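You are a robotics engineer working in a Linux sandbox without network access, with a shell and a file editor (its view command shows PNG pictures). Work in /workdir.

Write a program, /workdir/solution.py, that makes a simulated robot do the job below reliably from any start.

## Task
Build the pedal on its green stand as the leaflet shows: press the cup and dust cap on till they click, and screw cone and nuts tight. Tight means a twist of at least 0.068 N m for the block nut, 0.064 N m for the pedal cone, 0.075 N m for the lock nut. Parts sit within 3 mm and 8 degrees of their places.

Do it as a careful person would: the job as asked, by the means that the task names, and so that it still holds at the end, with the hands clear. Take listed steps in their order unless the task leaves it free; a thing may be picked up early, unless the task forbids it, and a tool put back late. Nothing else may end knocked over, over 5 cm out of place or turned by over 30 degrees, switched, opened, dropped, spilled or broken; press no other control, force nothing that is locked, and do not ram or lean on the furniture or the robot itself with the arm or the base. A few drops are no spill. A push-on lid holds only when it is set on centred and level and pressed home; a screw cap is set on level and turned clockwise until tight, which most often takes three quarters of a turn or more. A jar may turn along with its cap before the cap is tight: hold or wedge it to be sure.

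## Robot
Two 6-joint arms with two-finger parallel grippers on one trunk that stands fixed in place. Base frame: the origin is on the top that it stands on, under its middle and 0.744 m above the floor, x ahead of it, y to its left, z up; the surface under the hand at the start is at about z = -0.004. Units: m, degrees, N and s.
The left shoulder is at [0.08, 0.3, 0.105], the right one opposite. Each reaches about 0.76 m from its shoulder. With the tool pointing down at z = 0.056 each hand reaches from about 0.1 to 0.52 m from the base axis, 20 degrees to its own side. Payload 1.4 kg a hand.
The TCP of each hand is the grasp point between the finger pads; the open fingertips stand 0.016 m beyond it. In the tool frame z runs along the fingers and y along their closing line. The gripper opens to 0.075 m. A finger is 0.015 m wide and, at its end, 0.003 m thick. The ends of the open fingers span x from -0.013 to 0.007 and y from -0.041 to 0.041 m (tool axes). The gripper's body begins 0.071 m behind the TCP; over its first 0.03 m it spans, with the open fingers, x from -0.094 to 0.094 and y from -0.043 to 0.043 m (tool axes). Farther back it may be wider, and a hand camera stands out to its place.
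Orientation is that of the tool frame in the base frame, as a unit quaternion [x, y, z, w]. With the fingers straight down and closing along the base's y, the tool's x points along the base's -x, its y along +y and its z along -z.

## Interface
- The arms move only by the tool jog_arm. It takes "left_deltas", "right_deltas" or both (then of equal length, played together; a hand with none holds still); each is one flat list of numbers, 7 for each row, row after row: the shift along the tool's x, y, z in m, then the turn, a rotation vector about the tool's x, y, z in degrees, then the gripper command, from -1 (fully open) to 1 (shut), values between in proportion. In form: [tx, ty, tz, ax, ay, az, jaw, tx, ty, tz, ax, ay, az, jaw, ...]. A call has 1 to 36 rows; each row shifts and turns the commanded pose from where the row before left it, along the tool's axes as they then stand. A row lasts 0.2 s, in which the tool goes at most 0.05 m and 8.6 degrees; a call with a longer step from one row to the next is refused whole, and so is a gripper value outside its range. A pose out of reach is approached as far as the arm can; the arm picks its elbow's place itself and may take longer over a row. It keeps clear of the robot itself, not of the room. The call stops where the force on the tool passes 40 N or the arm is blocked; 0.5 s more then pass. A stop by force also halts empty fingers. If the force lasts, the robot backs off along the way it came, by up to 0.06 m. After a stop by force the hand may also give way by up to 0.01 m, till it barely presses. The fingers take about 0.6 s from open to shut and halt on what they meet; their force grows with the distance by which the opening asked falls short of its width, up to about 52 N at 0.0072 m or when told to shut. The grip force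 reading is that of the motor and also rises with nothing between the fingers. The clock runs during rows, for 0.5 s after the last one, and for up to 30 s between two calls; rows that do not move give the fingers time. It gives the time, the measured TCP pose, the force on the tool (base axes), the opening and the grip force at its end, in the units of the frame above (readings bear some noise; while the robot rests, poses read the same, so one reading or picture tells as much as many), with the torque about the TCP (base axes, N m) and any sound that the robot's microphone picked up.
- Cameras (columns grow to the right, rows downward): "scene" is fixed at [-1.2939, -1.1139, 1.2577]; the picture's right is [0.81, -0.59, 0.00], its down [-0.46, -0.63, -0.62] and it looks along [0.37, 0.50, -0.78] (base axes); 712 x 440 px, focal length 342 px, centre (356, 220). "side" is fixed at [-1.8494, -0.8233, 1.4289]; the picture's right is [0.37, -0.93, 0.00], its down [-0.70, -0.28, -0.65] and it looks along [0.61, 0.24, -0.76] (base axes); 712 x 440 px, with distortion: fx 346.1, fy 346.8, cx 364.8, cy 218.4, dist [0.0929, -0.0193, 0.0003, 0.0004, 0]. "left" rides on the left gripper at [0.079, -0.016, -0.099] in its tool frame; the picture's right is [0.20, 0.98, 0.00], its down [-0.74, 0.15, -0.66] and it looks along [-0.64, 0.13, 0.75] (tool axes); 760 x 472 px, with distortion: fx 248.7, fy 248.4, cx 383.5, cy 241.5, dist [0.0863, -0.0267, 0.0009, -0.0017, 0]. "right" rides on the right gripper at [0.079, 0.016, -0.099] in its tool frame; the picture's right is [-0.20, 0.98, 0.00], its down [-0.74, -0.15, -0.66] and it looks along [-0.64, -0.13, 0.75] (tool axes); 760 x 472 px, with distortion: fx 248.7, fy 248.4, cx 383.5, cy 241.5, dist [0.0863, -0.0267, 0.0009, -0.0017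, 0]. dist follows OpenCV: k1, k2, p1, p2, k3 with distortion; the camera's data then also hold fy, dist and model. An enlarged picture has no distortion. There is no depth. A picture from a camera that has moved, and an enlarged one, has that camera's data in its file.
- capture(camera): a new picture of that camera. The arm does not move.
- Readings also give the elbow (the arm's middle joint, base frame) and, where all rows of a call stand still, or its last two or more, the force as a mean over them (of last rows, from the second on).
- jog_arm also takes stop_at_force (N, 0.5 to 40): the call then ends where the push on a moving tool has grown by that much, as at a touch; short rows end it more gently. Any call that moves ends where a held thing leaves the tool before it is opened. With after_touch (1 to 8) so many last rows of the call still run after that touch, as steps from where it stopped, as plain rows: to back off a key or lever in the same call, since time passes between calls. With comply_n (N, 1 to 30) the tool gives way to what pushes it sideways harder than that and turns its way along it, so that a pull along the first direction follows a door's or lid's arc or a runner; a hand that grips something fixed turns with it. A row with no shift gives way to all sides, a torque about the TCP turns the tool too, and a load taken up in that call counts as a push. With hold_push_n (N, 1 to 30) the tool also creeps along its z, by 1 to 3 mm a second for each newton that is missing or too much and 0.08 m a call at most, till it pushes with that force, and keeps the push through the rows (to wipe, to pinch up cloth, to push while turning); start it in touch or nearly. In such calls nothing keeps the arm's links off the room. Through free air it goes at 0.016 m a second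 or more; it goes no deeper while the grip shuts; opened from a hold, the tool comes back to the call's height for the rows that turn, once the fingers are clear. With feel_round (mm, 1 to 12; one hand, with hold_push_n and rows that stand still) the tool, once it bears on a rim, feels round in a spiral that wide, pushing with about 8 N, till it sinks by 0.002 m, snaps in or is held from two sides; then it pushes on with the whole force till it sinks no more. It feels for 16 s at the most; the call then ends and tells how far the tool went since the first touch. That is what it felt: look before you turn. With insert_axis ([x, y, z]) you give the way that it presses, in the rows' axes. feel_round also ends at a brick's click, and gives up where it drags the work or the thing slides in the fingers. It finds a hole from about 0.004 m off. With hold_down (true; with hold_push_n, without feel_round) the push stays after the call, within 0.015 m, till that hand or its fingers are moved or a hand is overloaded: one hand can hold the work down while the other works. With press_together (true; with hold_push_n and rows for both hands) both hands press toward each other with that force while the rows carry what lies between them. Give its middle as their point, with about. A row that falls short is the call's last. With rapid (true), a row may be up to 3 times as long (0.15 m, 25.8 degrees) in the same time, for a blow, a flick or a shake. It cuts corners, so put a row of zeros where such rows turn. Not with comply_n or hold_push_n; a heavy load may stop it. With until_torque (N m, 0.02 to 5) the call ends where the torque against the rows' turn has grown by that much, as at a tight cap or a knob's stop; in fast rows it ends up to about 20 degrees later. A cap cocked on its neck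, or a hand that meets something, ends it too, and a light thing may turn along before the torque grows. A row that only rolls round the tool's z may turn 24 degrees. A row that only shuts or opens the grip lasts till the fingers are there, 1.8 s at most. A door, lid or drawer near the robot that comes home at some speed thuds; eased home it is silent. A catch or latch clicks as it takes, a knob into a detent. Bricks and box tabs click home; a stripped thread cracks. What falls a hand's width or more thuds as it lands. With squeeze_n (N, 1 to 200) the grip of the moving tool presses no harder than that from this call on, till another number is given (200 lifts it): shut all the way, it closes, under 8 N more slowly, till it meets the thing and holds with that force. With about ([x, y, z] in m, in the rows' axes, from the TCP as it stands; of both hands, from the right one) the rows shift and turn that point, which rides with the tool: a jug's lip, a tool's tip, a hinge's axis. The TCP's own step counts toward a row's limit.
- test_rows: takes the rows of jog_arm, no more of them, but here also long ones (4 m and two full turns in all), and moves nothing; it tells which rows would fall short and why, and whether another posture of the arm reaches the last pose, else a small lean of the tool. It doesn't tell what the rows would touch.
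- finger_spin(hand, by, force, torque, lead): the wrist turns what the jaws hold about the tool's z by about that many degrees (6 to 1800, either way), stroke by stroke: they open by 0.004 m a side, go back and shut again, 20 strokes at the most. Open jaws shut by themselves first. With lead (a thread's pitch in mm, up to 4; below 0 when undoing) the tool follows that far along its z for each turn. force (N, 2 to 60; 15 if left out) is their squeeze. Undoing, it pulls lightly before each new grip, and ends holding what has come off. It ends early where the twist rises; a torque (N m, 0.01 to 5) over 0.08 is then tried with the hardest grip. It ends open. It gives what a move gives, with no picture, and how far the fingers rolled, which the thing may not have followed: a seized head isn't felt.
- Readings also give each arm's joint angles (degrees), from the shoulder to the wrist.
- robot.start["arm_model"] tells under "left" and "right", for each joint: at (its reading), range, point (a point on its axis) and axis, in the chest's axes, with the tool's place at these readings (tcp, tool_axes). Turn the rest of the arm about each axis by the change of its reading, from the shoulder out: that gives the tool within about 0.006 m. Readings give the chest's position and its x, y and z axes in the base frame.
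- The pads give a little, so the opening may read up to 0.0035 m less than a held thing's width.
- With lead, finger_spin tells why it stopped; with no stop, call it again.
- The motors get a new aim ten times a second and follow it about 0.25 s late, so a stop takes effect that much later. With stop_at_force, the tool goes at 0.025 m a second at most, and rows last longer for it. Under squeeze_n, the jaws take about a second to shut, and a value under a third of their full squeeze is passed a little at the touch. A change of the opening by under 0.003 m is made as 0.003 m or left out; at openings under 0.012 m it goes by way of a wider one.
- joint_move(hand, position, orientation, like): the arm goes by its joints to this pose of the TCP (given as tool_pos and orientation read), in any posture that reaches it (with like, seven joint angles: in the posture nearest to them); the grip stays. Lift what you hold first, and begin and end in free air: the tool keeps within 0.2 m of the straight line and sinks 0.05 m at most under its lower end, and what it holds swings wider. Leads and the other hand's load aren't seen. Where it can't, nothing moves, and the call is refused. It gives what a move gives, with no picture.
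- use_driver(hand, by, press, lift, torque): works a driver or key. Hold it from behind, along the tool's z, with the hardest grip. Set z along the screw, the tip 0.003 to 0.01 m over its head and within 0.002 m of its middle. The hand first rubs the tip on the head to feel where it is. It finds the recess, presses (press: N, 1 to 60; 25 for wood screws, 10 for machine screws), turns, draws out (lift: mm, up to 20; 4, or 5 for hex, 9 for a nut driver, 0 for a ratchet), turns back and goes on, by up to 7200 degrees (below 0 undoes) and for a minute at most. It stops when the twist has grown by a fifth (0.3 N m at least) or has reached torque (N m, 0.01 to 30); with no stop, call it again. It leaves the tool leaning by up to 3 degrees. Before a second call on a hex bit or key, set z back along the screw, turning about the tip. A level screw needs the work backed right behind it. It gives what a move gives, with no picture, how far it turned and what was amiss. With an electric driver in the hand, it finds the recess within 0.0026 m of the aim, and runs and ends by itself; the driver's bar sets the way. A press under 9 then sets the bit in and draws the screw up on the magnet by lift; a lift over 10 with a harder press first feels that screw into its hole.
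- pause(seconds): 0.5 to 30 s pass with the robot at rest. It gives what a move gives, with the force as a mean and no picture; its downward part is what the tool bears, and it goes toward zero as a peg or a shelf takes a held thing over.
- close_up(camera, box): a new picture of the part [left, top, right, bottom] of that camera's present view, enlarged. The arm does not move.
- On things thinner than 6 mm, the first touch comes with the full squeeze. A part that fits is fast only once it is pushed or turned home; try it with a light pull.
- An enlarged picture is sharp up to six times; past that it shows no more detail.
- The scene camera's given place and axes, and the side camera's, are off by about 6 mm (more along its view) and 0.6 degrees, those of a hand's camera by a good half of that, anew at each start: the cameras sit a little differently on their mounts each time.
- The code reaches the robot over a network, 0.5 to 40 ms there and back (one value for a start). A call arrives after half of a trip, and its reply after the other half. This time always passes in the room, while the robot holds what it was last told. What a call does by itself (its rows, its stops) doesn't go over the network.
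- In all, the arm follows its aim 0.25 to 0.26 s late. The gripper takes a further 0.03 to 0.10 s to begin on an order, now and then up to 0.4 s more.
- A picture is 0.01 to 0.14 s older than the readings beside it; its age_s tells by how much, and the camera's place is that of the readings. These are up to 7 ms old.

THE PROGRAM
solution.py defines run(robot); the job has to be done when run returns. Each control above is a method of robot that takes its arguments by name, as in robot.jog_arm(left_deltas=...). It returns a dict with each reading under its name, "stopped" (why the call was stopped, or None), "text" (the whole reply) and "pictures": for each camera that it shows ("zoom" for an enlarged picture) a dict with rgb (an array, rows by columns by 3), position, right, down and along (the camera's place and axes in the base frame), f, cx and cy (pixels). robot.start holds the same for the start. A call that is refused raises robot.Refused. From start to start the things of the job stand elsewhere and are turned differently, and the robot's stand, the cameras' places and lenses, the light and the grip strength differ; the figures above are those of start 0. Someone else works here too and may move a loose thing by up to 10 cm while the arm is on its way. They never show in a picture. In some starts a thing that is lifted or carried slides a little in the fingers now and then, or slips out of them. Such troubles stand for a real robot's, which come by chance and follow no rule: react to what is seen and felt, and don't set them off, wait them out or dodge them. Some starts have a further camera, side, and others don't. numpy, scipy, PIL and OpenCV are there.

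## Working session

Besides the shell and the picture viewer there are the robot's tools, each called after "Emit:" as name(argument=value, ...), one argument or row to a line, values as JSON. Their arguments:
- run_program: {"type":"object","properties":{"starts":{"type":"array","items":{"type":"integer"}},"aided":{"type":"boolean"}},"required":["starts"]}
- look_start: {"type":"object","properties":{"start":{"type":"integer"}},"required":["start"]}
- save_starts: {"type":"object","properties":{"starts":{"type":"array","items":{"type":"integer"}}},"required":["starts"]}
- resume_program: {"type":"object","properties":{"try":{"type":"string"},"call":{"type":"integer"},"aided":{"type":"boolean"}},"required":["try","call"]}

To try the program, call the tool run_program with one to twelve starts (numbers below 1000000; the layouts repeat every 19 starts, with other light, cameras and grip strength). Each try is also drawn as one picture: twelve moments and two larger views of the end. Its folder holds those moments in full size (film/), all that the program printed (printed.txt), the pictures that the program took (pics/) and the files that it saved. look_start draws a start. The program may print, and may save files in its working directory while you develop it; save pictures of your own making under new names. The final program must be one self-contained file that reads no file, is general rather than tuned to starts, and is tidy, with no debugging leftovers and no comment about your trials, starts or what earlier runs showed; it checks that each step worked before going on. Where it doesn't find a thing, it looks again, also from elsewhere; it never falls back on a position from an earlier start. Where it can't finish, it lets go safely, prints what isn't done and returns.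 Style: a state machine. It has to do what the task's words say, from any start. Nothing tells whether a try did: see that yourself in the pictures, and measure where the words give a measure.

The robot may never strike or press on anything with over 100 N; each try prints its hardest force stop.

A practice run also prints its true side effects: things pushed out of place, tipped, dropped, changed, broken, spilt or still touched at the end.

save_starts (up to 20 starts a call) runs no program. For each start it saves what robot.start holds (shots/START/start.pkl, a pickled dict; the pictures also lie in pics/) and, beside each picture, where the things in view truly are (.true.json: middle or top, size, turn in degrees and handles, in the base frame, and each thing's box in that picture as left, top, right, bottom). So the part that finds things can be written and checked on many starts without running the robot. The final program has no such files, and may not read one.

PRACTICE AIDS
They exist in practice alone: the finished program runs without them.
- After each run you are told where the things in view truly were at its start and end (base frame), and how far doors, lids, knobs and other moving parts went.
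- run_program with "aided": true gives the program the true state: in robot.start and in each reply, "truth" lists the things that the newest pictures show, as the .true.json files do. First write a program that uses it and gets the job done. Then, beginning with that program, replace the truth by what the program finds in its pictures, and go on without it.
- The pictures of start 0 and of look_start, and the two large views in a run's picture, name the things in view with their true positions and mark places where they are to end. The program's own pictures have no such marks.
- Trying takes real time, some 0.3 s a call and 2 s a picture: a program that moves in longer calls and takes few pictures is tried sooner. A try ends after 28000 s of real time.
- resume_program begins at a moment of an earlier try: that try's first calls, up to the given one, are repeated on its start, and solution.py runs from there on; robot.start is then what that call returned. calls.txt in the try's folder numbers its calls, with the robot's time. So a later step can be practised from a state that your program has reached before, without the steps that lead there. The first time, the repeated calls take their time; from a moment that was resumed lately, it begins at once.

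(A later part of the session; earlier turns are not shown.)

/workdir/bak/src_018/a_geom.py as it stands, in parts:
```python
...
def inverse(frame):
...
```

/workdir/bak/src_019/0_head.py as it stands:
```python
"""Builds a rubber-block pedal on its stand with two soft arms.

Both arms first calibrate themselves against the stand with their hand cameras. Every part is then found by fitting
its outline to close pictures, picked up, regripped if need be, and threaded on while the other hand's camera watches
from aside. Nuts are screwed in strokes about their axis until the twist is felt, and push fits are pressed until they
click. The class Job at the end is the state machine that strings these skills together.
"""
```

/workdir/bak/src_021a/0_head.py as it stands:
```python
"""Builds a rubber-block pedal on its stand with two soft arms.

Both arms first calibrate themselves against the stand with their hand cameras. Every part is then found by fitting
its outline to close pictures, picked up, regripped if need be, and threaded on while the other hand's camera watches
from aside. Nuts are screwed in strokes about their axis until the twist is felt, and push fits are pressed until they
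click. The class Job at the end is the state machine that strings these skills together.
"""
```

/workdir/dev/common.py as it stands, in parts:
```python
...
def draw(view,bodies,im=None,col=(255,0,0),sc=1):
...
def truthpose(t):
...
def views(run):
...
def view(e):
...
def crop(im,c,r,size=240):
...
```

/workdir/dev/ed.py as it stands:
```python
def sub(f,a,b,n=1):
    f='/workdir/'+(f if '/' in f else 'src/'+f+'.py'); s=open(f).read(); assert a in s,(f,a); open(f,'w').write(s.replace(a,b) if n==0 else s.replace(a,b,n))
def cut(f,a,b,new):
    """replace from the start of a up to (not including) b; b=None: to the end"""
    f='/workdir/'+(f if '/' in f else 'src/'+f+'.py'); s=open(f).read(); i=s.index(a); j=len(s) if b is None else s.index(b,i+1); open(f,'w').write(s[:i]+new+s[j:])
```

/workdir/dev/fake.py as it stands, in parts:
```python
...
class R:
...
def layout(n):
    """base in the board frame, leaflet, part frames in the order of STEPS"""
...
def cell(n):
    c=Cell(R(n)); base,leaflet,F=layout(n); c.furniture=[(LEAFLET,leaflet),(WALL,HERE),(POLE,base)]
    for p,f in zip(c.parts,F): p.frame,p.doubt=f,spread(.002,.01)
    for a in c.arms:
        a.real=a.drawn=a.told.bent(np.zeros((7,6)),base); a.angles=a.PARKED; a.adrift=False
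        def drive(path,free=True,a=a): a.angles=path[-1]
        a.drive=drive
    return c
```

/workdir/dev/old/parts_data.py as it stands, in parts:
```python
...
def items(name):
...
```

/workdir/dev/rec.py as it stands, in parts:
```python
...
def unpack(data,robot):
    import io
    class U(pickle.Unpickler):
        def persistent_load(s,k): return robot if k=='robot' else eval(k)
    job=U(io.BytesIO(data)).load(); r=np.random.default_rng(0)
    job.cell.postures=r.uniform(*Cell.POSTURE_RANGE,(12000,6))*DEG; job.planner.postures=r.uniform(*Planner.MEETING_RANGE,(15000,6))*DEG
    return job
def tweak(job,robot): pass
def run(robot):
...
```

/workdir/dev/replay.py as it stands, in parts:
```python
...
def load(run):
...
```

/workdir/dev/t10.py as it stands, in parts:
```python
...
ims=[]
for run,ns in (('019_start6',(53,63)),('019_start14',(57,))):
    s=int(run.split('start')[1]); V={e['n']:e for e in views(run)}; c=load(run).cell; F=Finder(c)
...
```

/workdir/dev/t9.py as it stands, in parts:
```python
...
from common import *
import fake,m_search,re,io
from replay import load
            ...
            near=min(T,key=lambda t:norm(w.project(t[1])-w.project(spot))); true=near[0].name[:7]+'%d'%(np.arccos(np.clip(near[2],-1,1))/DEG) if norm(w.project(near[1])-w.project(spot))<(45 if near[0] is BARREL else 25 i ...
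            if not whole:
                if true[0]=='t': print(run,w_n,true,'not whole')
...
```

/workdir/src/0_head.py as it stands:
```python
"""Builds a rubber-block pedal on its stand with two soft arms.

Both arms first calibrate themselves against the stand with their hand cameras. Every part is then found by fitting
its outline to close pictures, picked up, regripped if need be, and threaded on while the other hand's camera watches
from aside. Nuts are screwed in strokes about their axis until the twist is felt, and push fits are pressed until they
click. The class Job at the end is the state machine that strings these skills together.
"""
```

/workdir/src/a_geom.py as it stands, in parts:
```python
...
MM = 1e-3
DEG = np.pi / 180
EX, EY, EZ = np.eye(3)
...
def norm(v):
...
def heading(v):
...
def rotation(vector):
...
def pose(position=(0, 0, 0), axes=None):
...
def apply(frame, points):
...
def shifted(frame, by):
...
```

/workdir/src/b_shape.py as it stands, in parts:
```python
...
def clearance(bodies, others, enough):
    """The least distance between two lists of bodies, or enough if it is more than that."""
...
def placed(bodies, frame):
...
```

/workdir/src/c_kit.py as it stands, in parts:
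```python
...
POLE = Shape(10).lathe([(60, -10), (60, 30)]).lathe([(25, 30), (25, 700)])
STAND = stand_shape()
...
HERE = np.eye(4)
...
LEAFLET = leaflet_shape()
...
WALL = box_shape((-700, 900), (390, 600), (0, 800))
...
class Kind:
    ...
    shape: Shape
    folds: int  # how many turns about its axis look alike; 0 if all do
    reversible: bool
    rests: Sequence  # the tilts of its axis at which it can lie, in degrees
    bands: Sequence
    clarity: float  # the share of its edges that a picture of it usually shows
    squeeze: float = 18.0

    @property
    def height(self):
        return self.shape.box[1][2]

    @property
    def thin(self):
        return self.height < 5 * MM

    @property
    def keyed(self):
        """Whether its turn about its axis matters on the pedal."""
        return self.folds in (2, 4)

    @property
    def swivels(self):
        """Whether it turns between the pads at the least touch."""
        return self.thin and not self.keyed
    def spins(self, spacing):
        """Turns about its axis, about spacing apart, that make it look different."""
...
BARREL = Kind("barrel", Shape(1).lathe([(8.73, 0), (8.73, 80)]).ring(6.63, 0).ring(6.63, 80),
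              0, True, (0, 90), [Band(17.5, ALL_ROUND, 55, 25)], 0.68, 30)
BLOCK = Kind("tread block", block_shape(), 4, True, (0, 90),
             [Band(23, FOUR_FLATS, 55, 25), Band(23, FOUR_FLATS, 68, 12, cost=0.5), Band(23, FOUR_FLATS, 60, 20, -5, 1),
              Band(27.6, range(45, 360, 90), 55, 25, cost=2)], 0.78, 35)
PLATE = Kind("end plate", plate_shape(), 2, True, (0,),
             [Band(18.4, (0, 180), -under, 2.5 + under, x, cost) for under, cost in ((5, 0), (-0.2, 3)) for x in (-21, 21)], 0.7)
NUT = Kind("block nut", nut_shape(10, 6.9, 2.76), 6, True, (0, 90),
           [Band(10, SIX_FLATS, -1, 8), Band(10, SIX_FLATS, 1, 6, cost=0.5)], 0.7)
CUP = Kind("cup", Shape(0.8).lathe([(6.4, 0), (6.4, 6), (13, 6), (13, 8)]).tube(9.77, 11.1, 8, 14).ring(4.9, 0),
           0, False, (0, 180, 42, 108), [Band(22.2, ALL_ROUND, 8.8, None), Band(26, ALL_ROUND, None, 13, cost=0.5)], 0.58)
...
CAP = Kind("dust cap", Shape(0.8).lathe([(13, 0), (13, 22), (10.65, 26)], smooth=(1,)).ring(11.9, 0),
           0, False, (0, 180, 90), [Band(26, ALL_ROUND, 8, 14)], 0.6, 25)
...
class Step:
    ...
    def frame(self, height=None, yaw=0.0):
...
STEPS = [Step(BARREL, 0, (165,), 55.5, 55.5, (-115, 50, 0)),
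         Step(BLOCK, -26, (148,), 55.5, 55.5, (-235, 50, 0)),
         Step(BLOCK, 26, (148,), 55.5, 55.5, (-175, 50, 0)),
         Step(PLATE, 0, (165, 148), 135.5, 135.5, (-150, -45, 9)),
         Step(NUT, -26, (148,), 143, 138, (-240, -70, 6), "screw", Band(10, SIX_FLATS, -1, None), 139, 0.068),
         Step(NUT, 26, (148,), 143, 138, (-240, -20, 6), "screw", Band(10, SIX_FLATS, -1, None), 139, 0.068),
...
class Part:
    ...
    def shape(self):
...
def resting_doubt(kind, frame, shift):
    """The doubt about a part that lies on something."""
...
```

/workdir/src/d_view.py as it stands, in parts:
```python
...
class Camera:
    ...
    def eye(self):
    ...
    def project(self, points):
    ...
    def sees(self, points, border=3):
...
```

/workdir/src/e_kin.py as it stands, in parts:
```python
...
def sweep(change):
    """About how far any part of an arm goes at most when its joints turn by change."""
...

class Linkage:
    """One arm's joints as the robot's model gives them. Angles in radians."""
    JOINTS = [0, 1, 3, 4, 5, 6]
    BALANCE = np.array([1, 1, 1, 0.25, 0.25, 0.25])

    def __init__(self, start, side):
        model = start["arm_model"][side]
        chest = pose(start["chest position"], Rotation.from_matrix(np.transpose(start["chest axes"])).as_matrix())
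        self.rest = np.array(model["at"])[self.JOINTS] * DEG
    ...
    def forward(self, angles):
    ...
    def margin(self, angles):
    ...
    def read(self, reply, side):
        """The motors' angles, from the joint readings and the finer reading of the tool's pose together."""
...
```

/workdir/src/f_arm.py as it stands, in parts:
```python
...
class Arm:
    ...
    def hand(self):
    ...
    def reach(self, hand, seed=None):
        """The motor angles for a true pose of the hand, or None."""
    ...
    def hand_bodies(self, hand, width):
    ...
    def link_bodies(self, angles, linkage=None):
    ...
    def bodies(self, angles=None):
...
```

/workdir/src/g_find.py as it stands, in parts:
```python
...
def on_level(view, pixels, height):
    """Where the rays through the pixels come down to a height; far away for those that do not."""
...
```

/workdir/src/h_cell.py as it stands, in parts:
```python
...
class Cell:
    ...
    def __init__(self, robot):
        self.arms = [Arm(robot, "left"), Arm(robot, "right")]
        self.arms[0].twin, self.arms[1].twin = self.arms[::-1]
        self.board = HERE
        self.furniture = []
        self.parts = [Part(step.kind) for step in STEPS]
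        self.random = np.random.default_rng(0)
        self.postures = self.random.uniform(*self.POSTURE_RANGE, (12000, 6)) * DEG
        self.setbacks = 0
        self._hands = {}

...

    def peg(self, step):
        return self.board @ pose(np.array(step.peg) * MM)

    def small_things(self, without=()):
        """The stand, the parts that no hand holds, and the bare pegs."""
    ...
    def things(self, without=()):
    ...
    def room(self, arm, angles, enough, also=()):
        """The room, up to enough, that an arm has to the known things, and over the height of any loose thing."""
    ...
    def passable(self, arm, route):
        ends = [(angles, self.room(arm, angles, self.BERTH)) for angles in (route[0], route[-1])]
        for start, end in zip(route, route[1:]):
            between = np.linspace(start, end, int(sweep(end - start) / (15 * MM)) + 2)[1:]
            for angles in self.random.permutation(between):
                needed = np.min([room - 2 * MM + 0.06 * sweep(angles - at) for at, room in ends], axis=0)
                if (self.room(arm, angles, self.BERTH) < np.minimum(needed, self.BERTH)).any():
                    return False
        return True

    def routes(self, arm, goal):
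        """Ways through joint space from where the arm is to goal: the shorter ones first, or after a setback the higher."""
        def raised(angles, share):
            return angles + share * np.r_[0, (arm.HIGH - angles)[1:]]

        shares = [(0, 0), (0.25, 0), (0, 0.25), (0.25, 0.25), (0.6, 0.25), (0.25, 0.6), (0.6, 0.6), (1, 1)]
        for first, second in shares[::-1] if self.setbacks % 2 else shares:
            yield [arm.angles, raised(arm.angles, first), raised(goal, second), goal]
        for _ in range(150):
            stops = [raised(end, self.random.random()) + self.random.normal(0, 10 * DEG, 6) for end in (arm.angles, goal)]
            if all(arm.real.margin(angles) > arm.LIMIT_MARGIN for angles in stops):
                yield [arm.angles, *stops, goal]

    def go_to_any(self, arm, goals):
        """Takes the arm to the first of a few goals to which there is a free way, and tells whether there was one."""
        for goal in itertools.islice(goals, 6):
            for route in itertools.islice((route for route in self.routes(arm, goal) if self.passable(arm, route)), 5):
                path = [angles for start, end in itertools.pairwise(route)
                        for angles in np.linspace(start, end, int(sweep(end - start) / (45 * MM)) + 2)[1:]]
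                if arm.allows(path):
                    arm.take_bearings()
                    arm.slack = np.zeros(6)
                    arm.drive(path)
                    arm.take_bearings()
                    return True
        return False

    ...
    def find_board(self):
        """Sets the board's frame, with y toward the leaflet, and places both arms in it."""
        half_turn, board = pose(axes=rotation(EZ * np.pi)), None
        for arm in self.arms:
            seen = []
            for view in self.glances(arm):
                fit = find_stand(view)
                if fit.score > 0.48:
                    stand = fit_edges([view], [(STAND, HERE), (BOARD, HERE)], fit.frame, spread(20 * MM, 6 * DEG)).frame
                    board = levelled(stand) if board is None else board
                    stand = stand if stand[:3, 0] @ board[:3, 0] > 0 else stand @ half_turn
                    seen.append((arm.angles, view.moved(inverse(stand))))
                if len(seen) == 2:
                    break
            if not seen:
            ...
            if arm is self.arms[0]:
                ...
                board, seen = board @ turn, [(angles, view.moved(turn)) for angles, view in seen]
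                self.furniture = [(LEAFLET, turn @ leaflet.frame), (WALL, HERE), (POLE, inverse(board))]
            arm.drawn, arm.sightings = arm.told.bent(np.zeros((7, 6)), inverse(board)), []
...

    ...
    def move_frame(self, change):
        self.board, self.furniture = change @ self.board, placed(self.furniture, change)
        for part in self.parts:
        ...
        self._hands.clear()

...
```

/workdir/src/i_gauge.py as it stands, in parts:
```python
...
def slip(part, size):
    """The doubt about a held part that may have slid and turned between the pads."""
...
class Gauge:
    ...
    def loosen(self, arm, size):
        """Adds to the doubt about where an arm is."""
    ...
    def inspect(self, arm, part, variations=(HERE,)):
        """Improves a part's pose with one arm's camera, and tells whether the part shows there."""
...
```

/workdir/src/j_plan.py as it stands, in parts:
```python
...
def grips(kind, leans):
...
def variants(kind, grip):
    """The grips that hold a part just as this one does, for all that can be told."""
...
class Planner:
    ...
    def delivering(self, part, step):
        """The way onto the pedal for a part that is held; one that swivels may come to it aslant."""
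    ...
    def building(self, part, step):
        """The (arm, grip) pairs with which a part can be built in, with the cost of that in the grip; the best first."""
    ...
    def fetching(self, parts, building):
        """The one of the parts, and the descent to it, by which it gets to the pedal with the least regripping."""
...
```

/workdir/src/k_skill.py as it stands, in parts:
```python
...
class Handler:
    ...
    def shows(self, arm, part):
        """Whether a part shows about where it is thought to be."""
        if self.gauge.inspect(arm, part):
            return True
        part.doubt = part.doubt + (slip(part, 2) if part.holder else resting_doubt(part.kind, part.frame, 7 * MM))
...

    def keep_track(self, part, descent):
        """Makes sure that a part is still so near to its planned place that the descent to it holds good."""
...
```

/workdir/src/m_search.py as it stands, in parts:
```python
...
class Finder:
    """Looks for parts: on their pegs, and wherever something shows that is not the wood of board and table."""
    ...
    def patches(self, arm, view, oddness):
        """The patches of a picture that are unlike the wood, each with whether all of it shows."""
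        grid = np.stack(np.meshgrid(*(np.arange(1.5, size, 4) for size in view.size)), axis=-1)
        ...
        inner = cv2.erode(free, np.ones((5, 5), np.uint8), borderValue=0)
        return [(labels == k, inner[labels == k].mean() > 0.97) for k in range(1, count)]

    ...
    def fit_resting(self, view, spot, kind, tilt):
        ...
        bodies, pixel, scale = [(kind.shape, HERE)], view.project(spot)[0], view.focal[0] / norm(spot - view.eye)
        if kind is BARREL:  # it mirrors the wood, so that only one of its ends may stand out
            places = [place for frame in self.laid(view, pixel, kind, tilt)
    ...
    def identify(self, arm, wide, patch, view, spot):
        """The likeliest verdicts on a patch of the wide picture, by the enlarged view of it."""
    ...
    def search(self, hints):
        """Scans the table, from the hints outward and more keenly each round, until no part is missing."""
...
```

View /workdir/pics/m.png

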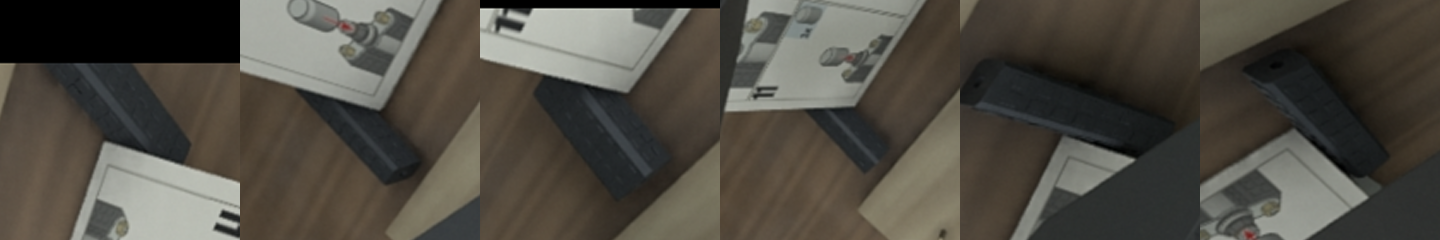

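```bash
cd /workdir/dev && cat > /tmp/e.py <<'EOF'
from ed import *
sub('m_search','inner[labels == k].mean() > 0.97','inner[labels == k].mean() > 0.9')
sub('m_search','each with whether all of it shows','each with whether most of it shows')
sub('m_search','if kind is BARREL:  # it mirrors the wood, so that only one of its ends may stand out','if kind in (BARREL, BLOCK):  # of a long thing, only one end may stand out')
EOF
PYTHONPATH=. python3 /tmp/e.py; cat > t11.py <<'EOF'
from common import *
import fake,re
from replay import load
run='019_start14'; c=load(run).cell; F=Finder(c); m=np.array([-223,163,0])*MM; ims=[]
for e in views(run):
    if e['pic']['f']>270 or e['n']>225: continue
    w=view(e); w.blockers+=[(STAND,HERE)]+c.furniture; d=norm(w.eye-m)
    if d>.38 or not w.sees(m[None]+.013*EZ).all(): continue
    arm=c.arms[e['side']=='right']; u,v=w.project(m)[0].astype(int)
    for p,wh in F.patches(arm,w,4.3):
        if not p[v,u]: continue
        if not wh: print(e['n'],'not whole'); continue
        g=on_level(w,np.argwhere(p)[:,::-1],8*MM); F.told=[]; r=F.identify(arm,w,p,w,g.mean(0)); R=sorted(F.told)[::-1]
        print(e['n'],round(d,2),[x[1] for x in R[:2]],r and (apply(r[0].frame,r[0].kind.shape.middle)/MM).round(),r and r[0].frame[2,:3])
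        if r: ims.append(crop(draw(w,[(r[0].kind.shape,r[0].frame)],sc=3),(3*u,3*v),210))
cv2.imwrite('/workdir/pics/m.png',np.hstack(ims[:6])[:,:,::-1])
EOF
python3 t11.py
```

```text
43 0.3 ['tread block90 1.48 (m0.68 e1.00 f0.84 d-0.71)', 'barrel90 0.96 (m0.69 e0.75 f0.60 d-0.80)'] [-228.  160.    1.] [-1.   -0.05 -0.03]
56 0.33 ['tread block90 1.51 (m0.77 e0.96 f0.75 d-0.58)', 'barrel90 0.86 (m0.63 e0.69 f0.60 d-0.78)'] [-225.  162.    2.] [-0.74 -0.66  0.08]
57 0.35 ['tread block90 1.23 (m0.81 e1.00 f0.58 d-0.11)', 'barrel90 0.95 (m0.68 e0.75 f0.60 d-0.74)'] [-224.  162.    0.] [-1.   -0.    0.03]
71 0.31 ['tread block90 1.29 (m0.64 e0.80 f0.79 d-0.92)', 'tread block0 1.09 (m0.34 e0.79 f0.89 d-0.91)'] [-226.  162.   -0.] [-0.99 -0.12  0.02]
80 0.33 ['tread block90 1.39 (m0.64 e0.90 f0.90 d-0.87)', 'tread block0 1.23 (m0.42 e0.91 f0.87 d-0.87)'] [-225.  163.    0.] [-1.   -0.02  0.02]
94 0.34 ['tread block90 1.24 (m0.50 e0.96 f0.73 d-0.58)', 'dust cap90 0.87 (m0.56 e0.63 f1.00 d-0.69)'] [-225.  160.    4.] [-0.81 -0.59  0.04]
100 0.36 ['tread block90 1.32 (m0.58 e1.00 f0.69 d-0.51)', 'barrel90 1.26 (m0.66 e0.80 f0.60 d0.29)'] [-227.  148.    0.] [-1.    0.    0.06]
103 0.36 ['barrel90 1.26 (m0.67 e0.78 f0.60 d0.29)', 'tread block90 1.11 (m0.69 e1.00 f0.59 d-0.12)'] [-220.  161.   -3.] [-1.    0.    0.09]
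106 0.31 ['tread block90 1.41 (m0.61 e0.99 f0.89 d-0.72)', 'barrel90 0.90 (m0.65 e0.72 f0.60 d-0.81)'] [-228.  148.    1.] [-0.69 -0.71  0.12]
118 0.31 ['tread block90 1.18 (m0.48 e0.87 f0.80 d-0.81)', 'end plate0 0.88 (m0.38 e0.84 f0.98 d-0.83)'] [-225.  154.   -0.] [-0.98 -0.16 -0.07]
140 0.36 ['tread block90 1.38 (m0.62 e0.98 f0.76 d-0.60)', 'dust cap90 0.91 (m0.59 e0.64 f1.00 d-0.68)'] [-227.  162.   -1.] [-1.   -0.03  0.03]
151 0.36 ['barrel90 1.30 (m0.70 e0.80 f0.60 d0.29)', 'tread block90 1.15 (m0.72 e1.00 f0.64 d-0.05)'] [-222.  160.   -3.] [-1.   -0.    0.09]
152 0.38 ['tread block90 1.38 (m0.64 e1.00 f0.67 d-0.49)', 'barrel90 1.18 (m0.59 e0.79 f0.60 d-0.26)'] [-226.  162.    0.] [-1.   -0.04  0.03]
166 0.32 ['tread block90 1.56 (m0.73 e1.00 f1.00 d-0.60)', 'barrel90 0.95 (m0.69 e0.73 f0.60 d-0.64)'] [-227.  160.    0.] [-0.99 -0.14  0.02]
179 not whole
205 0.29 ['tread block90 1.48 (m0.71 e0.91 f0.94 d-0.79)', 'end plate0 0.82 (m0.39 e0.73 f1.00 d-0.79)'] [-224.  165.    1.] [-0.99 -0.16  0.01]
```

View /workdir/pics/m.png

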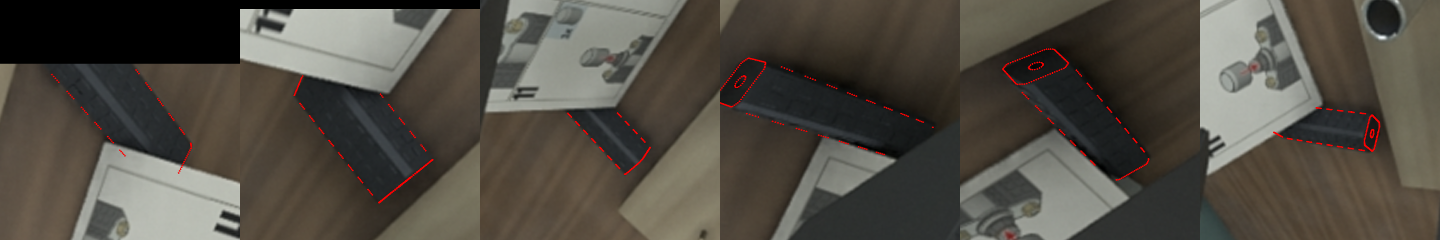

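```bash
cd /workdir/dev && cat > /tmp/e.py <<'EOF'
from ed import *
cut('k_skill','        if self.gauge.inspect(arm, part):\n            return True','    def keep_track','''        spins = [HERE] if part.holder else part.kind.spins(10 * DEG)
        if self.gauge.inspect(arm, part, spins):
            return True
        part.doubt = part.doubt + (slip(part, 2) if part.holder else resting_doubt(part.kind, part.frame, 7 * MM))
        self.gauge.loosen(arm, 2)
        return self.gauge.inspect(arm, part, spins)

''')
EOF
PYTHONPATH=. python3 /tmp/e.py; cd ..; python3 dev/build.py rec; cd dev; ./go 570 "14 1 0" "6 2 0" | cut -c1-260
```

```text
# sim14
barrel  set_u128 find222 pick17 put_o29 check0 [293 396s 138w 138c p102]
tread block  pick25 put_o29 check0 [349 450s 153w 153c p122]
tread block  pick36 put_o0 regri50 put_o37 check0 [462 573s 193w 193c p150]
end plate  pick21 put_o0 regri28 put_o47 check0 [554 669s 227w 226c p180]
block nut  pick36 put_o18 check0 fix269 [803 992s 258w 257c p235]
block nut  pick34 put_o17 check0 fix250 [1028 1293s 289w 288c p288]
cup  pick32 put_o22 check0 fix!snap 29 [1126 1376s 306w 305c p316]
ball cage  pick20 put_o19 check10 [1178 1425s 322w 320c p333]
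cone  pick23 put_o18 check0 fix246 [1377 1712s 352w 350c p377]
washer  pick16 put_o19 check0 [1422 1747s 366w 364c p397]
lock nut  pick24 put_o18 check0 fix280 [1649 2069s 400w 399c p449]
 pick0 <no arm can take the dust cap p449> recov3 pick0 <no arm can take the dust cap p449> recov5 pick0 <no arm can take the dust cap p450> recov3 pick0 <no arm can take the dust cap p450> recov3 pick0 <no arm can take the dust cap p450> recov8 pick0 <no arm 
clock 2115.1000000002064 wall 470.09586334228516 [('barrel', (55.5), False), ('tread block', (55.5), False), ('tread block', (55.5), False), ('end plate', (135.5), False), ('block nut', (138.0), np.True_), ('block nut', (138.0), np.True_), ('cup', (132.0), Tru
# sim6
barrel  set_u126 find46 pick18 put_o29 check0 [189 219s 60w 60c p72]
tread block  pick34 put_o0 regri49 put_o46 check0 [298 348s 95w 94c p100]
tread block  pick21 put_o0 <the left arm has no free way p105> recov2 put_o0 <the left arm has no free way p105> recov13 put_o38 check0 [363 422s 128w 127c p120]
end plate  pick37 put_o24 check0 [440 483s 141w 140c p148]
block nut  pick42 put_o18 check0 fix233 [651 776s 170w 169c p195]
block nut  pick21 put_o22 check0 fix272 [882 1091s 202w 200c p245]
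cup  pick34 put_o21 check0 fix!snap 25 [970 1171s 220w 219c p271]
ball cage  pick33 put_o18 check10 [1035 1232s 238w 237c p290]
cone  pick27 put_o26 check0 fix264 [1252 1549s 272w 271c p338]
washer  pick22 put_o21 check0 [1299 1592s 287w 286c p356]
lock nut  pick43 put_o16 check0 fix234 [1512 1885s 320w 318c p402]
dust cap  pick37 put_o32 check0 fix!snap 28 [1621 1982s 339w 337c p432]
 finis10 <END p432> [1631 1992s 339w 338c p432]
clock 1991.9000000002293 wall 339.4845464229584 [('barrel', (55.5), False), ('tread block', (55.5), False), ('tread block', (55.5), False), ('end plate', (135.5), False), ('block nut', (138.0), np.True_), ('block nut', (138.0), np.True_), ('cup', (132.0), True
```

```bash
cd /workdir/dev && grep FOUND ../runs/sim14/log.txt; python3 - <<'EOF'
from fake import *
b,l,F=layout(14)
print((F[-1][:3]*[1,1,1,1000]).round(2), b[:3,3], l[:3,3])
c=cell(14); print([a.foot for a in c.arms])
EOF
cat why.py; grep -n -B6 -A3 'no free way' ../runs/sim6/log.txt | cut -c1-200 | head -30; ls ../runs/sim6 | grep ck; sed -n '/^if __name__/,$p' sim.py
```

```text
  FOUND cup [109.5   50.38   9.84] [-0.  0.  1.]
  FOUND ball cage [169.63  49.53  10.43] [-0. -0.  1.]
  FOUND cone [229.74  50.19   9.17] [-0.01 -0.01  1.  ]
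  FOUND washer [109.51 -39.85   8.73] [ 0. -0.  1.]
  FOUND lock nut [169.57 -40.51  11.18] [-0.    0.01  1.  ]
  FOUND tread block [ 48.3  -81.67  39.93] [0. 0. 1.]
  FOUND barrel [-115.15   49.52   39.93] [-0.  0.  1.]
  FOUND end plate [-150.4   -45.59    9.92] [ 0.01 -0.01  1.  ]
  FOUND tread block [-221.25  161.8     1.59] [0.17 0.98 0.05]
  FOUND block nut [-239.76  -20.1     9.92] [-0.    0.01  1.  ]
  FOUND block nut [-239.15  -69.68   10.86] [0. 0. 1.]
  FOUND cup [110.26  50.49   8.95] [0.01 0.01 1.  ]
  FOUND dust cap [230.74 -39.88  11.62] [-0.  0.  1.]
[[  1.   0.   0. 230.]
 [  0.   1.   0. -40.]
 [  0.   0.   1.   0.]] [ 0.36 -0.12 -0.01] [-0.    0.27 -0.01]
[array([ 0.13, -0.33,  0.06]), array([0.49, 0.15, 0.06])]
from fake import *
n,i=int(sys.argv[1]),int(sys.argv[2]); c=cell(n); P=Planner(c); p=c.parts[i]
for q,s in list(zip(c.parts,STEPS))[:i]: q.pass_to(None,s.frame()); q.step=s
for a in c.arms:
  for g in grips(p.kind,P.LEANS+P.ODD_LEANS):
    for v in variants(p.kind,g):
        h=v.hand(p.frame)
        if abs(h[2,1])<.2 and h[2,2]<-np.cos(62*DEG):
            q=a.reach(h)
            if q is None: continue
            b,l=a.hand_bodies(h,g.width+8*MM),a.link_bodies(q); sm=c.small_things([p])
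            print(a.side,'tilt %.0f'%np.degrees(np.arccos(-h[2,2])),'pad',apply(inverse(v.frame),PAD)/MM,(q/DEG).round(),'up',a.reach(shifted(h,.035*EZ),q) is not None,[round(clearance(x,y,.05)/MM,1) for x,y in((b[:2],c.floor),(b[2:],c.floor+sm),(b[:2],sm),(b+l,c.furniture))])
181-   part  102 left 0.96/163 [ 0.  -0.  -0.1]
182-   part  103 left 0.96/162 [-0. -0.  0.]
183-  grasp left [-0.55  0.16  0.4  -0.08 -0.42  0.09] width 0.023 0.023 35
184-   part  104 left 0.94/121 [ 0.1  0.  -0. ]
185-  hold True 0.023 [54.69 -0.   41.96] [-0.86 -0.   -0.5 ]
186-[317 369s 102w 102c p105] == PUT_ON tread block
187:[317 369s 105w 105c p105] SETBACK PUT_ON Setback('the left arm has no free way')
188-[317 369s 105w 105c p105] == RECOVER tread block
189-[320 371s 105w 105c p105] == DECIDE tread block
190-[320 371s 105w 105c p105] == PUT_ON tread block
191:[320 371s 108w 108c p105] SETBACK PUT_ON Setback('the left arm has no free way')
192-[320 371s 108w 108c p105] == RECOVER tread block
193-  sight 105 right 0.59 [ 0.2 -0.1 -0.   0.1  0.  -0. ]
194-  stand moved 0.5918416960724395 [-0.22 -0.01  0.    0.    0.    0.02]
ck100.pkl
ck1035.pkl
ck1252.pkl
ck1299.pkl
ck1512.pkl
ck189.pkl
ck298.pkl
ck320.pkl
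ck328.pkl
ck363.pkl
ck440.pkl
ck651.pkl
ck882.pkl
ck970.pkl
if __name__=='__main__':
    n,seed,trouble=([int(x) for x in sys.argv[1:]]+[0,0])[:3]; d=f'/workdir/runs/sim{n}'; os.system(f'rm -rf {d}; mkdir -p {d}/pics'); os.chdir(d)
    import importlib.util
    spec=importlib.util.spec_from_file_location('solution','/workdir/solution.py'); m=sys.modules['solution']=importlib.util.module_from_spec(spec); spec.loader.exec_module(m)
    s=Sim(n,seed,trouble); t=time.time(); m.run(s); print('clock',s.clock,'wall',time.time()-t,[(t.kind.name,round(t.F[2,3]/MM,1),t.fast or t.tight) for t in s.things])
```

```bash
cd /workdir/dev && cat > ck.py <<'EOF'
from common import *
import re,io
exec(open('/workdir/dev/rec.py').read().split('class _P')[1].join(['class _P','']).split('def tweak')[0])
def ck(run,n=None):
    fs=sorted(glob.glob(f'/workdir/runs/{run}/ck*.pkl'),key=lambda f:int(re.search(r'ck(\d+)',f)[1]))
    return unpack(open(fs[-1] if n is None else f'/workdir/runs/{run}/ck{n}.pkl','rb').read(),None)
EOF
cat > /tmp/a.py <<'EOF'
from ck import *
job=ck('sim14',1649); c=job.cell; P=job.planner; p=c.parts[-1]
print(p.frame, [a.foot for a in c.arms], c.furniture[2][1][:3,3])
n=0
for a in c.arms:
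  for g in grips(p.kind,P.LEANS):
    for v in variants(p.kind,g):
        h=v.hand(p.frame)
        if abs(h[2,1])<.2 and h[2,2]<-np.cos(62*DEG):
            q=a.reach(h)
            if q is None: continue
            b,l=a.hand_bodies(h,g.width+8*MM),a.link_bodies(q); sm=c.small_things([p])
            r=[round(clearance(x,y,.09)/MM) for x,y in((b[:2],c.floor),(b[2:],c.floor+sm),(b[:2],sm),(b+l,c.furniture),(b,l[:1]),(l[1:],c.floor+sm),(b+l[1:],a.twin.link_bodies(a.PARKED)[:1]))]
            if min(r)>0 and n<14: n+=1; print(a.side,'tilt %.0f'%np.degrees(np.arccos(-h[2,2])),(q/DEG).round(),'up',a.reach(shifted(h,.035*EZ),q) is not None,r)
print(P.building(p,STEPS[-1])[:1])
job=ck('sim6',320); c=job.cell; P=job.planner; a=c.arms[0]; p=a.part
d=P.delivering(p,job.step); print(a.angles/DEG,d.above/DEG,c.room(a,a.angles,.02),c.room(a,d.above,.02),a.twin.angles/DEG)
print(sum(c.passable(a,r) for r in c.routes(a,d.above)))
EOF
PYTHONPATH=. python3 /tmp/a.py | cut -c1-200
```

```text
Traceback (most recent call last):
  File "/tmp/a.py", line 1, in <module>
    from ck import *
  File "/workdir/dev/ck.py", line 1, in <module>
    from common import *
  File "/workdir/dev/common.py", line 2, in <module>
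    import glob,os; exec("from %s import *"%os.path.basename(sorted(glob.glob("/workdir/src/[a-z]_*.py"))[-1])[:-3])
                    ~~~~^^^^^^^^^^^^^^^^^^^^^^^^^^^^^^^^^^^^^^^^^^^^^^^^^^^^^^^^^^^^^^^^^^^^^^^^^^^^^^^^^^^^^^^^^^^^
  File "<string>", line 1, in <module>
  File "/workdir/src/n_job.py", line 1, in <module>
    from m_search import *
  File "/workdir/src/m_search.py", line 1, in <module>
    from l_fix import *
  File "/workdir/src/l_fix.py", line 1, in <module>
    from k_skill import *
  File "/workdir/src/k_skill.py", line 1, in <module>
    from j_plan import *
  File "/workdir/src/j_plan.py", line 1, in <module>
    from i_gauge import *
  File "/workdir/src/i_gauge.py", line 1, in <module>
    from h_cell import *
  File "/workdir/src/h_cell.py", line 1, in <module>
    from g_find import *
  File "/workdir/src/g_find.py", line 1, in <module>
    from f_arm import *
  File "/workdir/src/f_arm.py", line 1, in <module>
    from e_kin import *
  File "/workdir/src/e_kin.py", line 1, in <module>
    from d_view import *
  File "/workdir/src/d_view.py", line 1, in <module>
    from c_kit import *
  File "/workdir/src/c_kit.py", line 1, in <module>
    from b_shape import *
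  File "/workdir/src/b_shape.py", line 1, in <module>
    from a_geom import *
  File "/workdir/src/a_geom.py", line 9, in <module>
    import cv2
ModuleNotFoundError: No module named 'cv2'
```

```bash
cd /workdir/dev && PYTHONPATH=.:$PYTHONPATH python3 /tmp/a.py 2>&1 | cut -c1-200
```

```text
[[ 1.   -0.04 -0.    0.23]
 [ 0.04  1.    0.   -0.04]
 [ 0.   -0.    1.   -0.  ]
 [ 0.    0.    0.    1.  ]] [array([ 0.13, -0.32,  0.06]), array([0.49, 0.15, 0.06])] [ 0.3  -0.06  0.02]
left tilt 35 [ 62.   9. 119.  61.  53. -97.] up True [7, 24, 34, 2, 90, 90, 90]
left tilt 42 [ 58.   3. 128.  49.  46. -83.] up True [7, 11, 35, 2, 90, 75, 90]
left tilt 42 [  58.   12.  118.   64.   46. -103.] up True [7, 14, 30, 6, 90, 77, 90]
[(<f_arm.Arm object at 0x7f1875566900>, Grip(frame=array([[-0.82,  0.  , -0.57,  0.01],
       [ 0.  ,  1.  ,  0.  ,  0.  ],
       [ 0.57,  0.  , -0.82,  0.02],
       [ 0.  ,  0.  ,  0.  ,  1.  ]]), band=Band(width=26, turns=range(0, 360, 15), lowest=8, highest=14, x=0.0, cost=0.0), cost=np.float64(0.0033840850284950212)))]
[ -0.79  22.2  100.3   83.92  92.    -3.12] [ 22.97  12.8   69.91  66.53  34.64 -58.16] [ 0.02 -0.04] [0.01 0.02] [ 18.02 -20.04  80.03  85.04  90.    -0.04]
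0
```

```bash
cd /workdir/dev && cat > /tmp/a.py <<'EOF'
from ck import *
np.set_printoptions(precision=1)
job=ck('sim6',320); c=job.cell; P=job.planner; a=c.arms[0]; p=a.part
d=P.delivering(p,job.step)
names={id(v):k for k,v in globals().items() if isinstance(v,Shape)}; names.update({id(k.shape):k.name for k in (BLOCK,BARREL,CUP,CAP,PLATE,NUT)})
def who(q):
    B=a.bodies(q); r=[(round(clearance([b],[o],.03)/MM,1),i,names.get(id(o[0]),'twin')) for i,b in enumerate(B) for o in c.things()+a.twin.bodies()]
    return sorted(r)[:2]
print(d.cost,who(d.above),who(a.angles))
for k,r in enumerate(c.routes(a,d.above)):
    if k not in(3,7): continue
    for s,e in zip(r,r[1:]):
        print([tuple((c.room(a,q,.02)/MM).round().astype(int).tolist()) for q in np.linspace(s,e,9)])
    print(who(r[-1]+.12*(r[-2]-r[-1])))
EOF
PYTHONPATH=.:$PYTHONPATH python3 /tmp/a.py 2>&1 | sed 's/np.float64//g' | cut -c1-200
```

```text
0.8120899198033729 [((12.4), 7, 'STAND'), (30.0, 0, 'BOARD')] [((30.0), 0, 'BOARD'), (30.0, 0, 'CAMERA_CASE')]
[(20, -44), (20, -41), (20, -33), (20, -24), (20, -14), (20, -3), (20, 9), (20, 20), (20, 20)]
[(20, 20), (20, 20), (20, 20), (20, 20), (20, 20), (20, 20), (20, 20), (20, 20), (20, 20)]
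[(20, 20), (20, 20), (15, 20), (11, 20), (8, 20), (7, 20), (7, 20), (8, 20), (12, 20)]
[((8.2), 7, 'STAND'), (30.0, 0, 'BOARD')]
[(20, -44), (20, -44), (20, -44), (20, -44), (20, -44), (20, -44), (20, -44), (20, -44), (20, -44)]
[(20, -44), (20, -43), (20, -57), (20, -53), (20, -42), (20, -24), (1, 4), (-8, 20), (12, 20)]
[(12, 20), (12, 20), (12, 20), (12, 20), (12, 20), (12, 20), (12, 20), (12, 20), (12, 20)]
[((12.4), 7, 'STAND'), (30.0, 0, 'BOARD')]
```

```bash
cd /workdir/dev && cat > /tmp/e.py <<'EOF'
from ed import *
cut('h_cell','        shares = [(0, 0), (0.25, 0)','    def go_to_any','''        overhead = [arm.reach(shifted(arm.real.forward(goal), rise * MM * EZ), goal) for rise in (30, 12)]
        endings = [[goal], *([angles, goal] for angles in overhead if angles is not None)][:2]
        shares = [(0, 0), (0.25, 0), (0, 0.25), (0.25, 0.25), (0.6, 0.25), (0.25, 0.6), (0.6, 0.6), (1, 1)]
        for (first, second), ending in itertools.product(shares[::-1] if self.setbacks % 2 else shares, endings):
            yield [arm.angles, raised(arm.angles, first), raised(ending[0], second), *ending]
        for ending in endings * 100:
            stops = [raised(end, self.random.random()) + self.random.normal(0, 10 * DEG, 6) for end in (arm.angles, ending[0])]
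            if all(arm.real.margin(angles) > arm.LIMIT_MARGIN for angles in stops):
                yield [arm.angles, *stops, *ending]

''')
sub('h_cell','        self.furniture = []\n','        self.backdrop = []\n')
sub('h_cell','''    def peg(self, step):''','''    @property
    def furniture(self):
        """The leaflet, the wall behind it, and the robot's pole, which stands between the arms' feet."""
        left, right = (arm.foot for arm in self.arms)
        axes = rotation(EZ * (heading(left - right) - np.pi / 2))
        told_middle = np.mean([arm.told.points[0] for arm in self.arms], axis=0)
        return [*self.backdrop, (POLE, pose((left + right) / 2 - axes @ told_middle, axes))]

    def peg(self, step):''')
sub('h_cell','self.furniture = [(LEAFLET, turn @ leaflet.frame), (WALL, HERE), (POLE, inverse(board))]','self.backdrop = [(LEAFLET, turn @ leaflet.frame), (WALL, HERE)]')
sub('h_cell','self.board, self.furniture = change @ self.board, placed(self.furniture, change)','self.board, self.backdrop = change @ self.board, placed(self.backdrop, change)')
sub('dev/fake.py','c.furniture=[(LEAFLET,leaflet),(WALL,HERE),(POLE,base)]','c.backdrop=[(LEAFLET,leaflet),(WALL,HERE)]')
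sub('dev/rec.py',"    return job\n","    if 'furniture' in job.cell.__dict__: job.cell.backdrop=job.cell.__dict__['furniture'][:2]\n    return job\n")
EOF
PYTHONPATH=. python3 /tmp/e.py; cat > /tmp/a.py <<'EOF'
from ck import *
import fake
job=ck('sim6',320); c=job.cell; P=job.planner; a=c.arms[0]; p=a.part
d=P.delivering(p,job.step); print([k for k,r in enumerate(c.routes(a,d.above)) if k<30 and c.passable(a,r)])
job=ck('sim14',1649); c=job.cell; P=job.planner; p=c.parts[-1]; d=P.fetching([p],P.building(p,STEPS[-1]))[1]; print(d and d.cost)
for r in sorted(glob.glob('/workdir/runs/019_*')):
    r=r.split('/')[-1]; c=ck(r).cell; S=next(t for e in views(r) for t in e['truth'] or [] if t['name']=='pedal stand'); B=inverse(truthpose(S))
    print(r,(c.furniture[2][1][:3,3]-B[:3,3])/MM)
EOF
PYTHONPATH=.:$PYTHONPATH python3 /tmp/a.py 2>&1 | sed 's/np.float64//g' | cut -c1-200
```

```text
[]
0.006317793111681864
019_start0 [-2.02 -3.78  0.81]
019_start1 [-6.05  9.65 -4.41]
019_start10 [-1.93  1.67 -5.96]
019_start11 [-9.64  7.03  0.56]
019_start14 [ 2.59 -0.55 -1.37]
019_start15 [ 0.7  -1.58 -0.45]
019_start16 [-1.65  7.94 -5.12]
019_start2 [ 4.32 -1.08 -4.11]
019_start4 [-0.02  5.65 -1.9 ]
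019_start5 [-2.96  4.46 -3.25]
019_start6 [  3.64 -11.33   1.21]
019_start7 [-1.86  2.9  -4.19]
```

```bash
cd /workdir/dev && cat > /tmp/a.py <<'EOF'
from ck import *
np.set_printoptions(precision=1)
job=ck('sim6',320); c=job.cell; P=job.planner; a=c.arms[0]; p=a.part
d=P.delivering(p,job.step); print(c.setbacks,a.told.limits.T/DEG)
for k,r in enumerate(c.routes(a,d.above)):
    if k not in(3,9): continue
    print(np.array(r)/DEG)
    for s,e in zip(r,r[1:]):
        print([tuple((c.room(a,q,.02)/MM).round().astype(int).tolist()) for q in np.linspace(s,e,9)],round(sweep(e-s),2))
EOF
PYTHONPATH=.:$PYTHONPATH python3 /tmp/a.py 2>&1 | sed 's/np.float64//g' | cut -c1-200
```

```text
1 [[-148.  -88.    2.  -88.    2. -118.]
 [ 173.  118.  175.   88.  178.  118.]]
[[ -0.8  22.2 100.3  83.9  92.   -3.1]
 [ -0.8  -3.1  88.1  84.6  90.8  -1.2]
 [ 23.1  -5.6  71.4  80.8  67.9 -23.1]
 [ 23.1  15.9  58.5  74.6  34.7 -57.8]
 [ 23.   12.8  69.9  66.5  34.6 -58.2]]
[(20, -44), (20, -41), (20, -33), (20, -24), (20, -14), (20, -3), (20, 9), (20, 20), (20, 20)] 0.28
[(20, 20), (20, 20), (20, 20), (20, 20), (20, 20), (20, 20), (20, 20), (20, 20), (20, 20)] 0.45
[(20, 20), (20, 20), (20, 20), (20, 20), (20, 20), (20, 20), (20, 20), (20, 20), (20, 20)] 0.46
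[(20, 20), (20, 20), (20, 20), (20, 20), (20, 20), (20, 20), (18, 20), (15, 20), (12, 20)] 0.13
[[ -0.8  22.2 100.3  83.9  92.   -3.1]
 [ -0.8  11.6  95.2  84.2  91.5  -2.3]
 [ 23.1   6.9  63.9  77.2  48.5 -43.4]
 [ 23.1  15.9  58.5  74.6  34.7 -57.8]
 [ 23.   12.8  69.9  66.5  34.6 -58.2]]
[(20, -44), (20, -46), (20, -43), (20, -39), (20, -36), (20, -33), (20, -29), (20, -25), (20, -21)] 0.12
[(20, -21), (20, -17), (20, -9), (20, 1), (20, 16), (20, 20), (20, 20), (20, 20), (20, 20)] 0.67
[(20, 20), (20, 20), (20, 20), (20, 20), (20, 20), (20, 20), (20, 20), (20, 20), (20, 20)] 0.19
[(20, 20), (20, 20), (20, 20), (20, 20), (20, 20), (20, 20), (18, 20), (15, 20), (12, 20)] 0.13
```

```bash
cd /workdir/dev && cat >> /tmp/a.py <<'EOF'
print('--')
for k,route in enumerate(c.routes(a,d.above)):
    if k>15: break
    ends=[(q,c.room(a,q,.02)) for q in (route[0],route[-1])]; bad=[]
    for s,e in zip(route,route[1:]):
        for q in np.linspace(s,e,int(sweep(e-s)/.015)+2)[1:]:
            needed=np.min([room-.002+.06*sweep(q-at) for at,room in ends],axis=0); r=c.room(a,q,.02)
            if (r<np.minimum(needed,.02)).any(): bad.append((r/MM,needed/MM))
    print(k,len(bad),bad[:1])
EOF
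PYTHONPATH=.:$PYTHONPATH python3 /tmp/a.py 2>&1 | sed 's/np.float64//g' | sed -n '/^--/,$p' | cut -c1-200
```

```text
--
0 11 [(array([ 20. , -45.5]), array([ 18.9, -45.1]))]
1 1 [(array([ 20. , -45.5]), array([ 18.9, -45.1]))]
2 10 [(array([ 20. , -45.5]), array([ 18.9, -45. ]))]
3 1 [(array([ 20. , -45.5]), array([ 18.9, -45. ]))]
4 10 [(array([ 20. , -45.5]), array([ 18.9, -45.1]))]
5 1 [(array([ 20. , -45.5]), array([ 18.9, -45.1]))]
6 11 [(array([ 20. , -45.5]), array([ 18.9, -45. ]))]
7 1 [(array([ 20. , -45.5]), array([ 18.9, -45. ]))]
8 11 [(array([ 20. , -45.5]), array([ 18.9, -45.1]))]
9 1 [(array([ 20. , -45.5]), array([ 18.9, -45.1]))]
10 36 [(array([ 20. , -49.4]), array([ 20.7, -43.3]))]
11 20 [(array([ 20. , -48.3]), array([ 19.8, -44.2]))]
12 16 [(array([ 20. , -45.5]), array([ 18.9, -45.1]))]
13 13 [(array([ 20. , -45.5]), array([ 18.9, -45.1]))]
14 52 [(array([ 20. , -44.1]), array([ 20.7, -43.3]))]
15 43 [(array([ 20. , -50.3]), array([ 21.6, -42.4]))]
```

```bash
cd /workdir/dev && cat > /tmp/e.py <<'EOF'
from ed import *
cut('h_cell','        def raised(angles, share):','    def go_to_any','''        def rising(angles, lift, share, scatter=0.0):
            lifted = angles - np.eye(6)[1] * lift * DEG
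            return [angles, lifted, lifted + share * np.r_[0, (arm.HIGH - lifted)[1:]] + self.random.normal(0, scatter, 6)]

        shares = [(0, 0), (0.25, 0), (0, 0.25), (0.25, 0.25), (0.6, 0.25), (0.25, 0.6), (0.6, 0.6), (1, 1)]
        for (first, second), lift in itertools.product(shares[::-1] if self.setbacks % 2 else shares, (0, 6)):
            yield rising(arm.angles, lift, first) + rising(goal, lift, second)[::-1]
        for _ in range(200):
            out, back = (rising(end, self.random.uniform(0, 8), self.random.random(), 10 * DEG) for end in (arm.angles, goal))
            if all(arm.real.margin(angles) > arm.LIMIT_MARGIN for angles in (out[-1], back[-1])):
                yield out + back[::-1]

''')
sub('h_cell','''                path = [angles for start, end in itertools.pairwise(route)
                        for angles in np.linspace(start, end, int(sweep(end - start) / (45 * MM)) + 2)[1:]]
''','''                path = stepped(route, 45 * MM)
''')
cut('h_cell','        for start, end in zip(route, route[1:]):','    def routes','''        for angles in self.random.permutation(stepped(route, 15 * MM)):
            needed = np.min([room - 2 * MM + 0.06 * sweep(angles - at) for at, room in ends], axis=0)
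            if (self.room(arm, angles, self.BERTH) < np.minimum(needed, self.BERTH)).any():
                return False
        return True

''')
sub('e_kin','''class Linkage:''','''def stepped(route, pace):
    """The joint angles along a route, in steps that sweep no more than pace."""
    return [angles for start, end in itertools.pairwise(route)
            for angles in np.linspace(start, end, int(np.ceil(sweep(end - start) / pace)) + 1)[1:]] or route[-1:]


class Linkage:''')
EOF
PYTHONPATH=. python3 /tmp/e.py; PYTHONPATH=.:$PYTHONPATH python3 /tmp/a.py 2>&1 | sed 's/np.float64//g' | sed -n '/^--/,$p' | cut -c1-100 | head -9; cd ..;  python3 dev/build.py rec; cd dev; ./go 500 "15 1 1" "5 2 1" | cut -c1-260
```

```text
--
0 11 [(array([ 20. , -45.5]), array([ 18.9, -45.1]))]
1 1 [(array([ 20. , -45.5]), array([ 18.7, -45.2]))]
2 10 [(array([ 20. , -45.5]), array([ 18.9, -45. ]))]
3 1 [(array([ 20. , -45.5]), array([ 18.7, -45.2]))]
4 10 [(array([ 20. , -45.5]), array([ 18.9, -45.1]))]
5 1 [(array([ 20. , -45.5]), array([ 18.7, -45.2]))]
6 11 [(array([ 20. , -45.5]), array([ 18.9, -45. ]))]
7 1 [(array([ 20. , -45.5]), array([ 18.7, -45.2]))]
# sim15
barrel  set_u143 find77 pick24 put_o29 check0 [219 273s 95w 95c p80]
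tread block  pick24 put_o29 check0 [276 326s 107w 107c p98]
tread block  pick20 put_o29 check0 [327 375s 121w 121c p118]
end plate  pick26 put_o0 regri{slide end plate}27 put_o45 check0 [423 473s 153w 152c p148]
block nut  pick40 put_o18 check0 fix215 [616 746s 182w 181c p194]
block nut  pick34 put_o21 check0 fix219 [810 1020s 210w 209c p238]
cup  pick32 put_o0 regri23 put_o31 check0 fix!snap {moved dust cap [0.}34 [929 1140s 257w 255c p270]
ball cage  pick19 put_o35 check11 [1001 1205s 277w 275c p293]
cone  pick25 put_o{fell cone [0.1  0.}!thud 4 <the left arm was stopped: the held thing left the tool p298> recov4 find8 pick18 put_o0 regri{slide cone}43 put_o{slide cone}31 check0 fix{moved dust cap [0.}275 [1294 1613s 334w 331c p358]
washer  pick17 put_o17 check0 [1337 1647s 347w 345c p376]
lock nut  pick22 put_o17 check0 fix233 [1527 1919s 377w 375c p419]
dust cap  pick10 <the dust cap is not where it was p421> recov3 find10 pick18 put_o25 check0 fix!snap 33 [1623 2018s 406w 403c p451]
 finis12 <END p451> [1633 2030s 406w 404c p451]
clock 2030.1000000002405 wall 406.3862407207489 [('barrel', (55.5), False), ('tread block', (55.5), False), ('tread block', (55.5), False), ('end plate', (135.5), False), ('block nut', (138.0), np.True_), ('block nut', (138.0), np.True_), ('cup', (132.0), True
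# sim5
barrel  set_u128 find41 pick16 put_o{fell barrel [-0.12}!thud 2 <the left arm was stopped: the held thing left the tool p60> recov3 find10 pick26 put_o0 regri28 put_o40 check0 [246 294s 87w 86c p87]
tread block  pick37 put_o{slide tread block}{slide tread block}35 check0 [323 366s 99w 99c p109]
tread block  pick38 put_o{slide tread block}31 check0 [394 435s 113w 113c p130]
end plate  pick35 put_o0 regri26 put_o37 check0 [495 533s 149w 148c p160]
block nut  pick36 put_o22 check0 fix{moved cup [-0.1   }270 [742 861s 182w 181c p217]
block nut  pick35 put_o34 check0 fix291 [1026 1221s 220w 218c p279]
cup  pick11 <the cup is not where it was p281> recov3 find40 pick36 put_o21 check0 fix!snap 35 [1148 1367s 249w 248c p312]
ball cage  pick33 put_o34 check10 [1238 1444s 269w 267c p337]
cone  pick36 put_o28 check0 fix274 [1482 1782s 303w 302c p390]
washer  pick34 put_o35 check0 [1569 1851s 321w 319c p416]
lock nut  pick41 put_o18 check0 fix233 [1774 2143s 353w 351c p460]
dust cap  pick19 put_o34 check0 fix23 <the dust cap has not gone home p490> recov4 check0 fix25 <the dust cap has not gone home p497> recov8 check0 fix24 <the dust cap has not gone home p505> recov3 check0 fix18 <the dust cap has not gone home p512> recov3 che
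 finis12 <END p549> [2119 2442s 408w 405c p549]
clock 2441.6000000000076 wall 407.80265378952026 [('barrel', (55.5), False), ('tread block', (55.5), False), ('tread block', (55.5), False), ('end plate', (135.5), False), ('block nut', (138.0), np.True_), ('block nut', (138.0), np.True_), ('cup', (132.0), Tru
```

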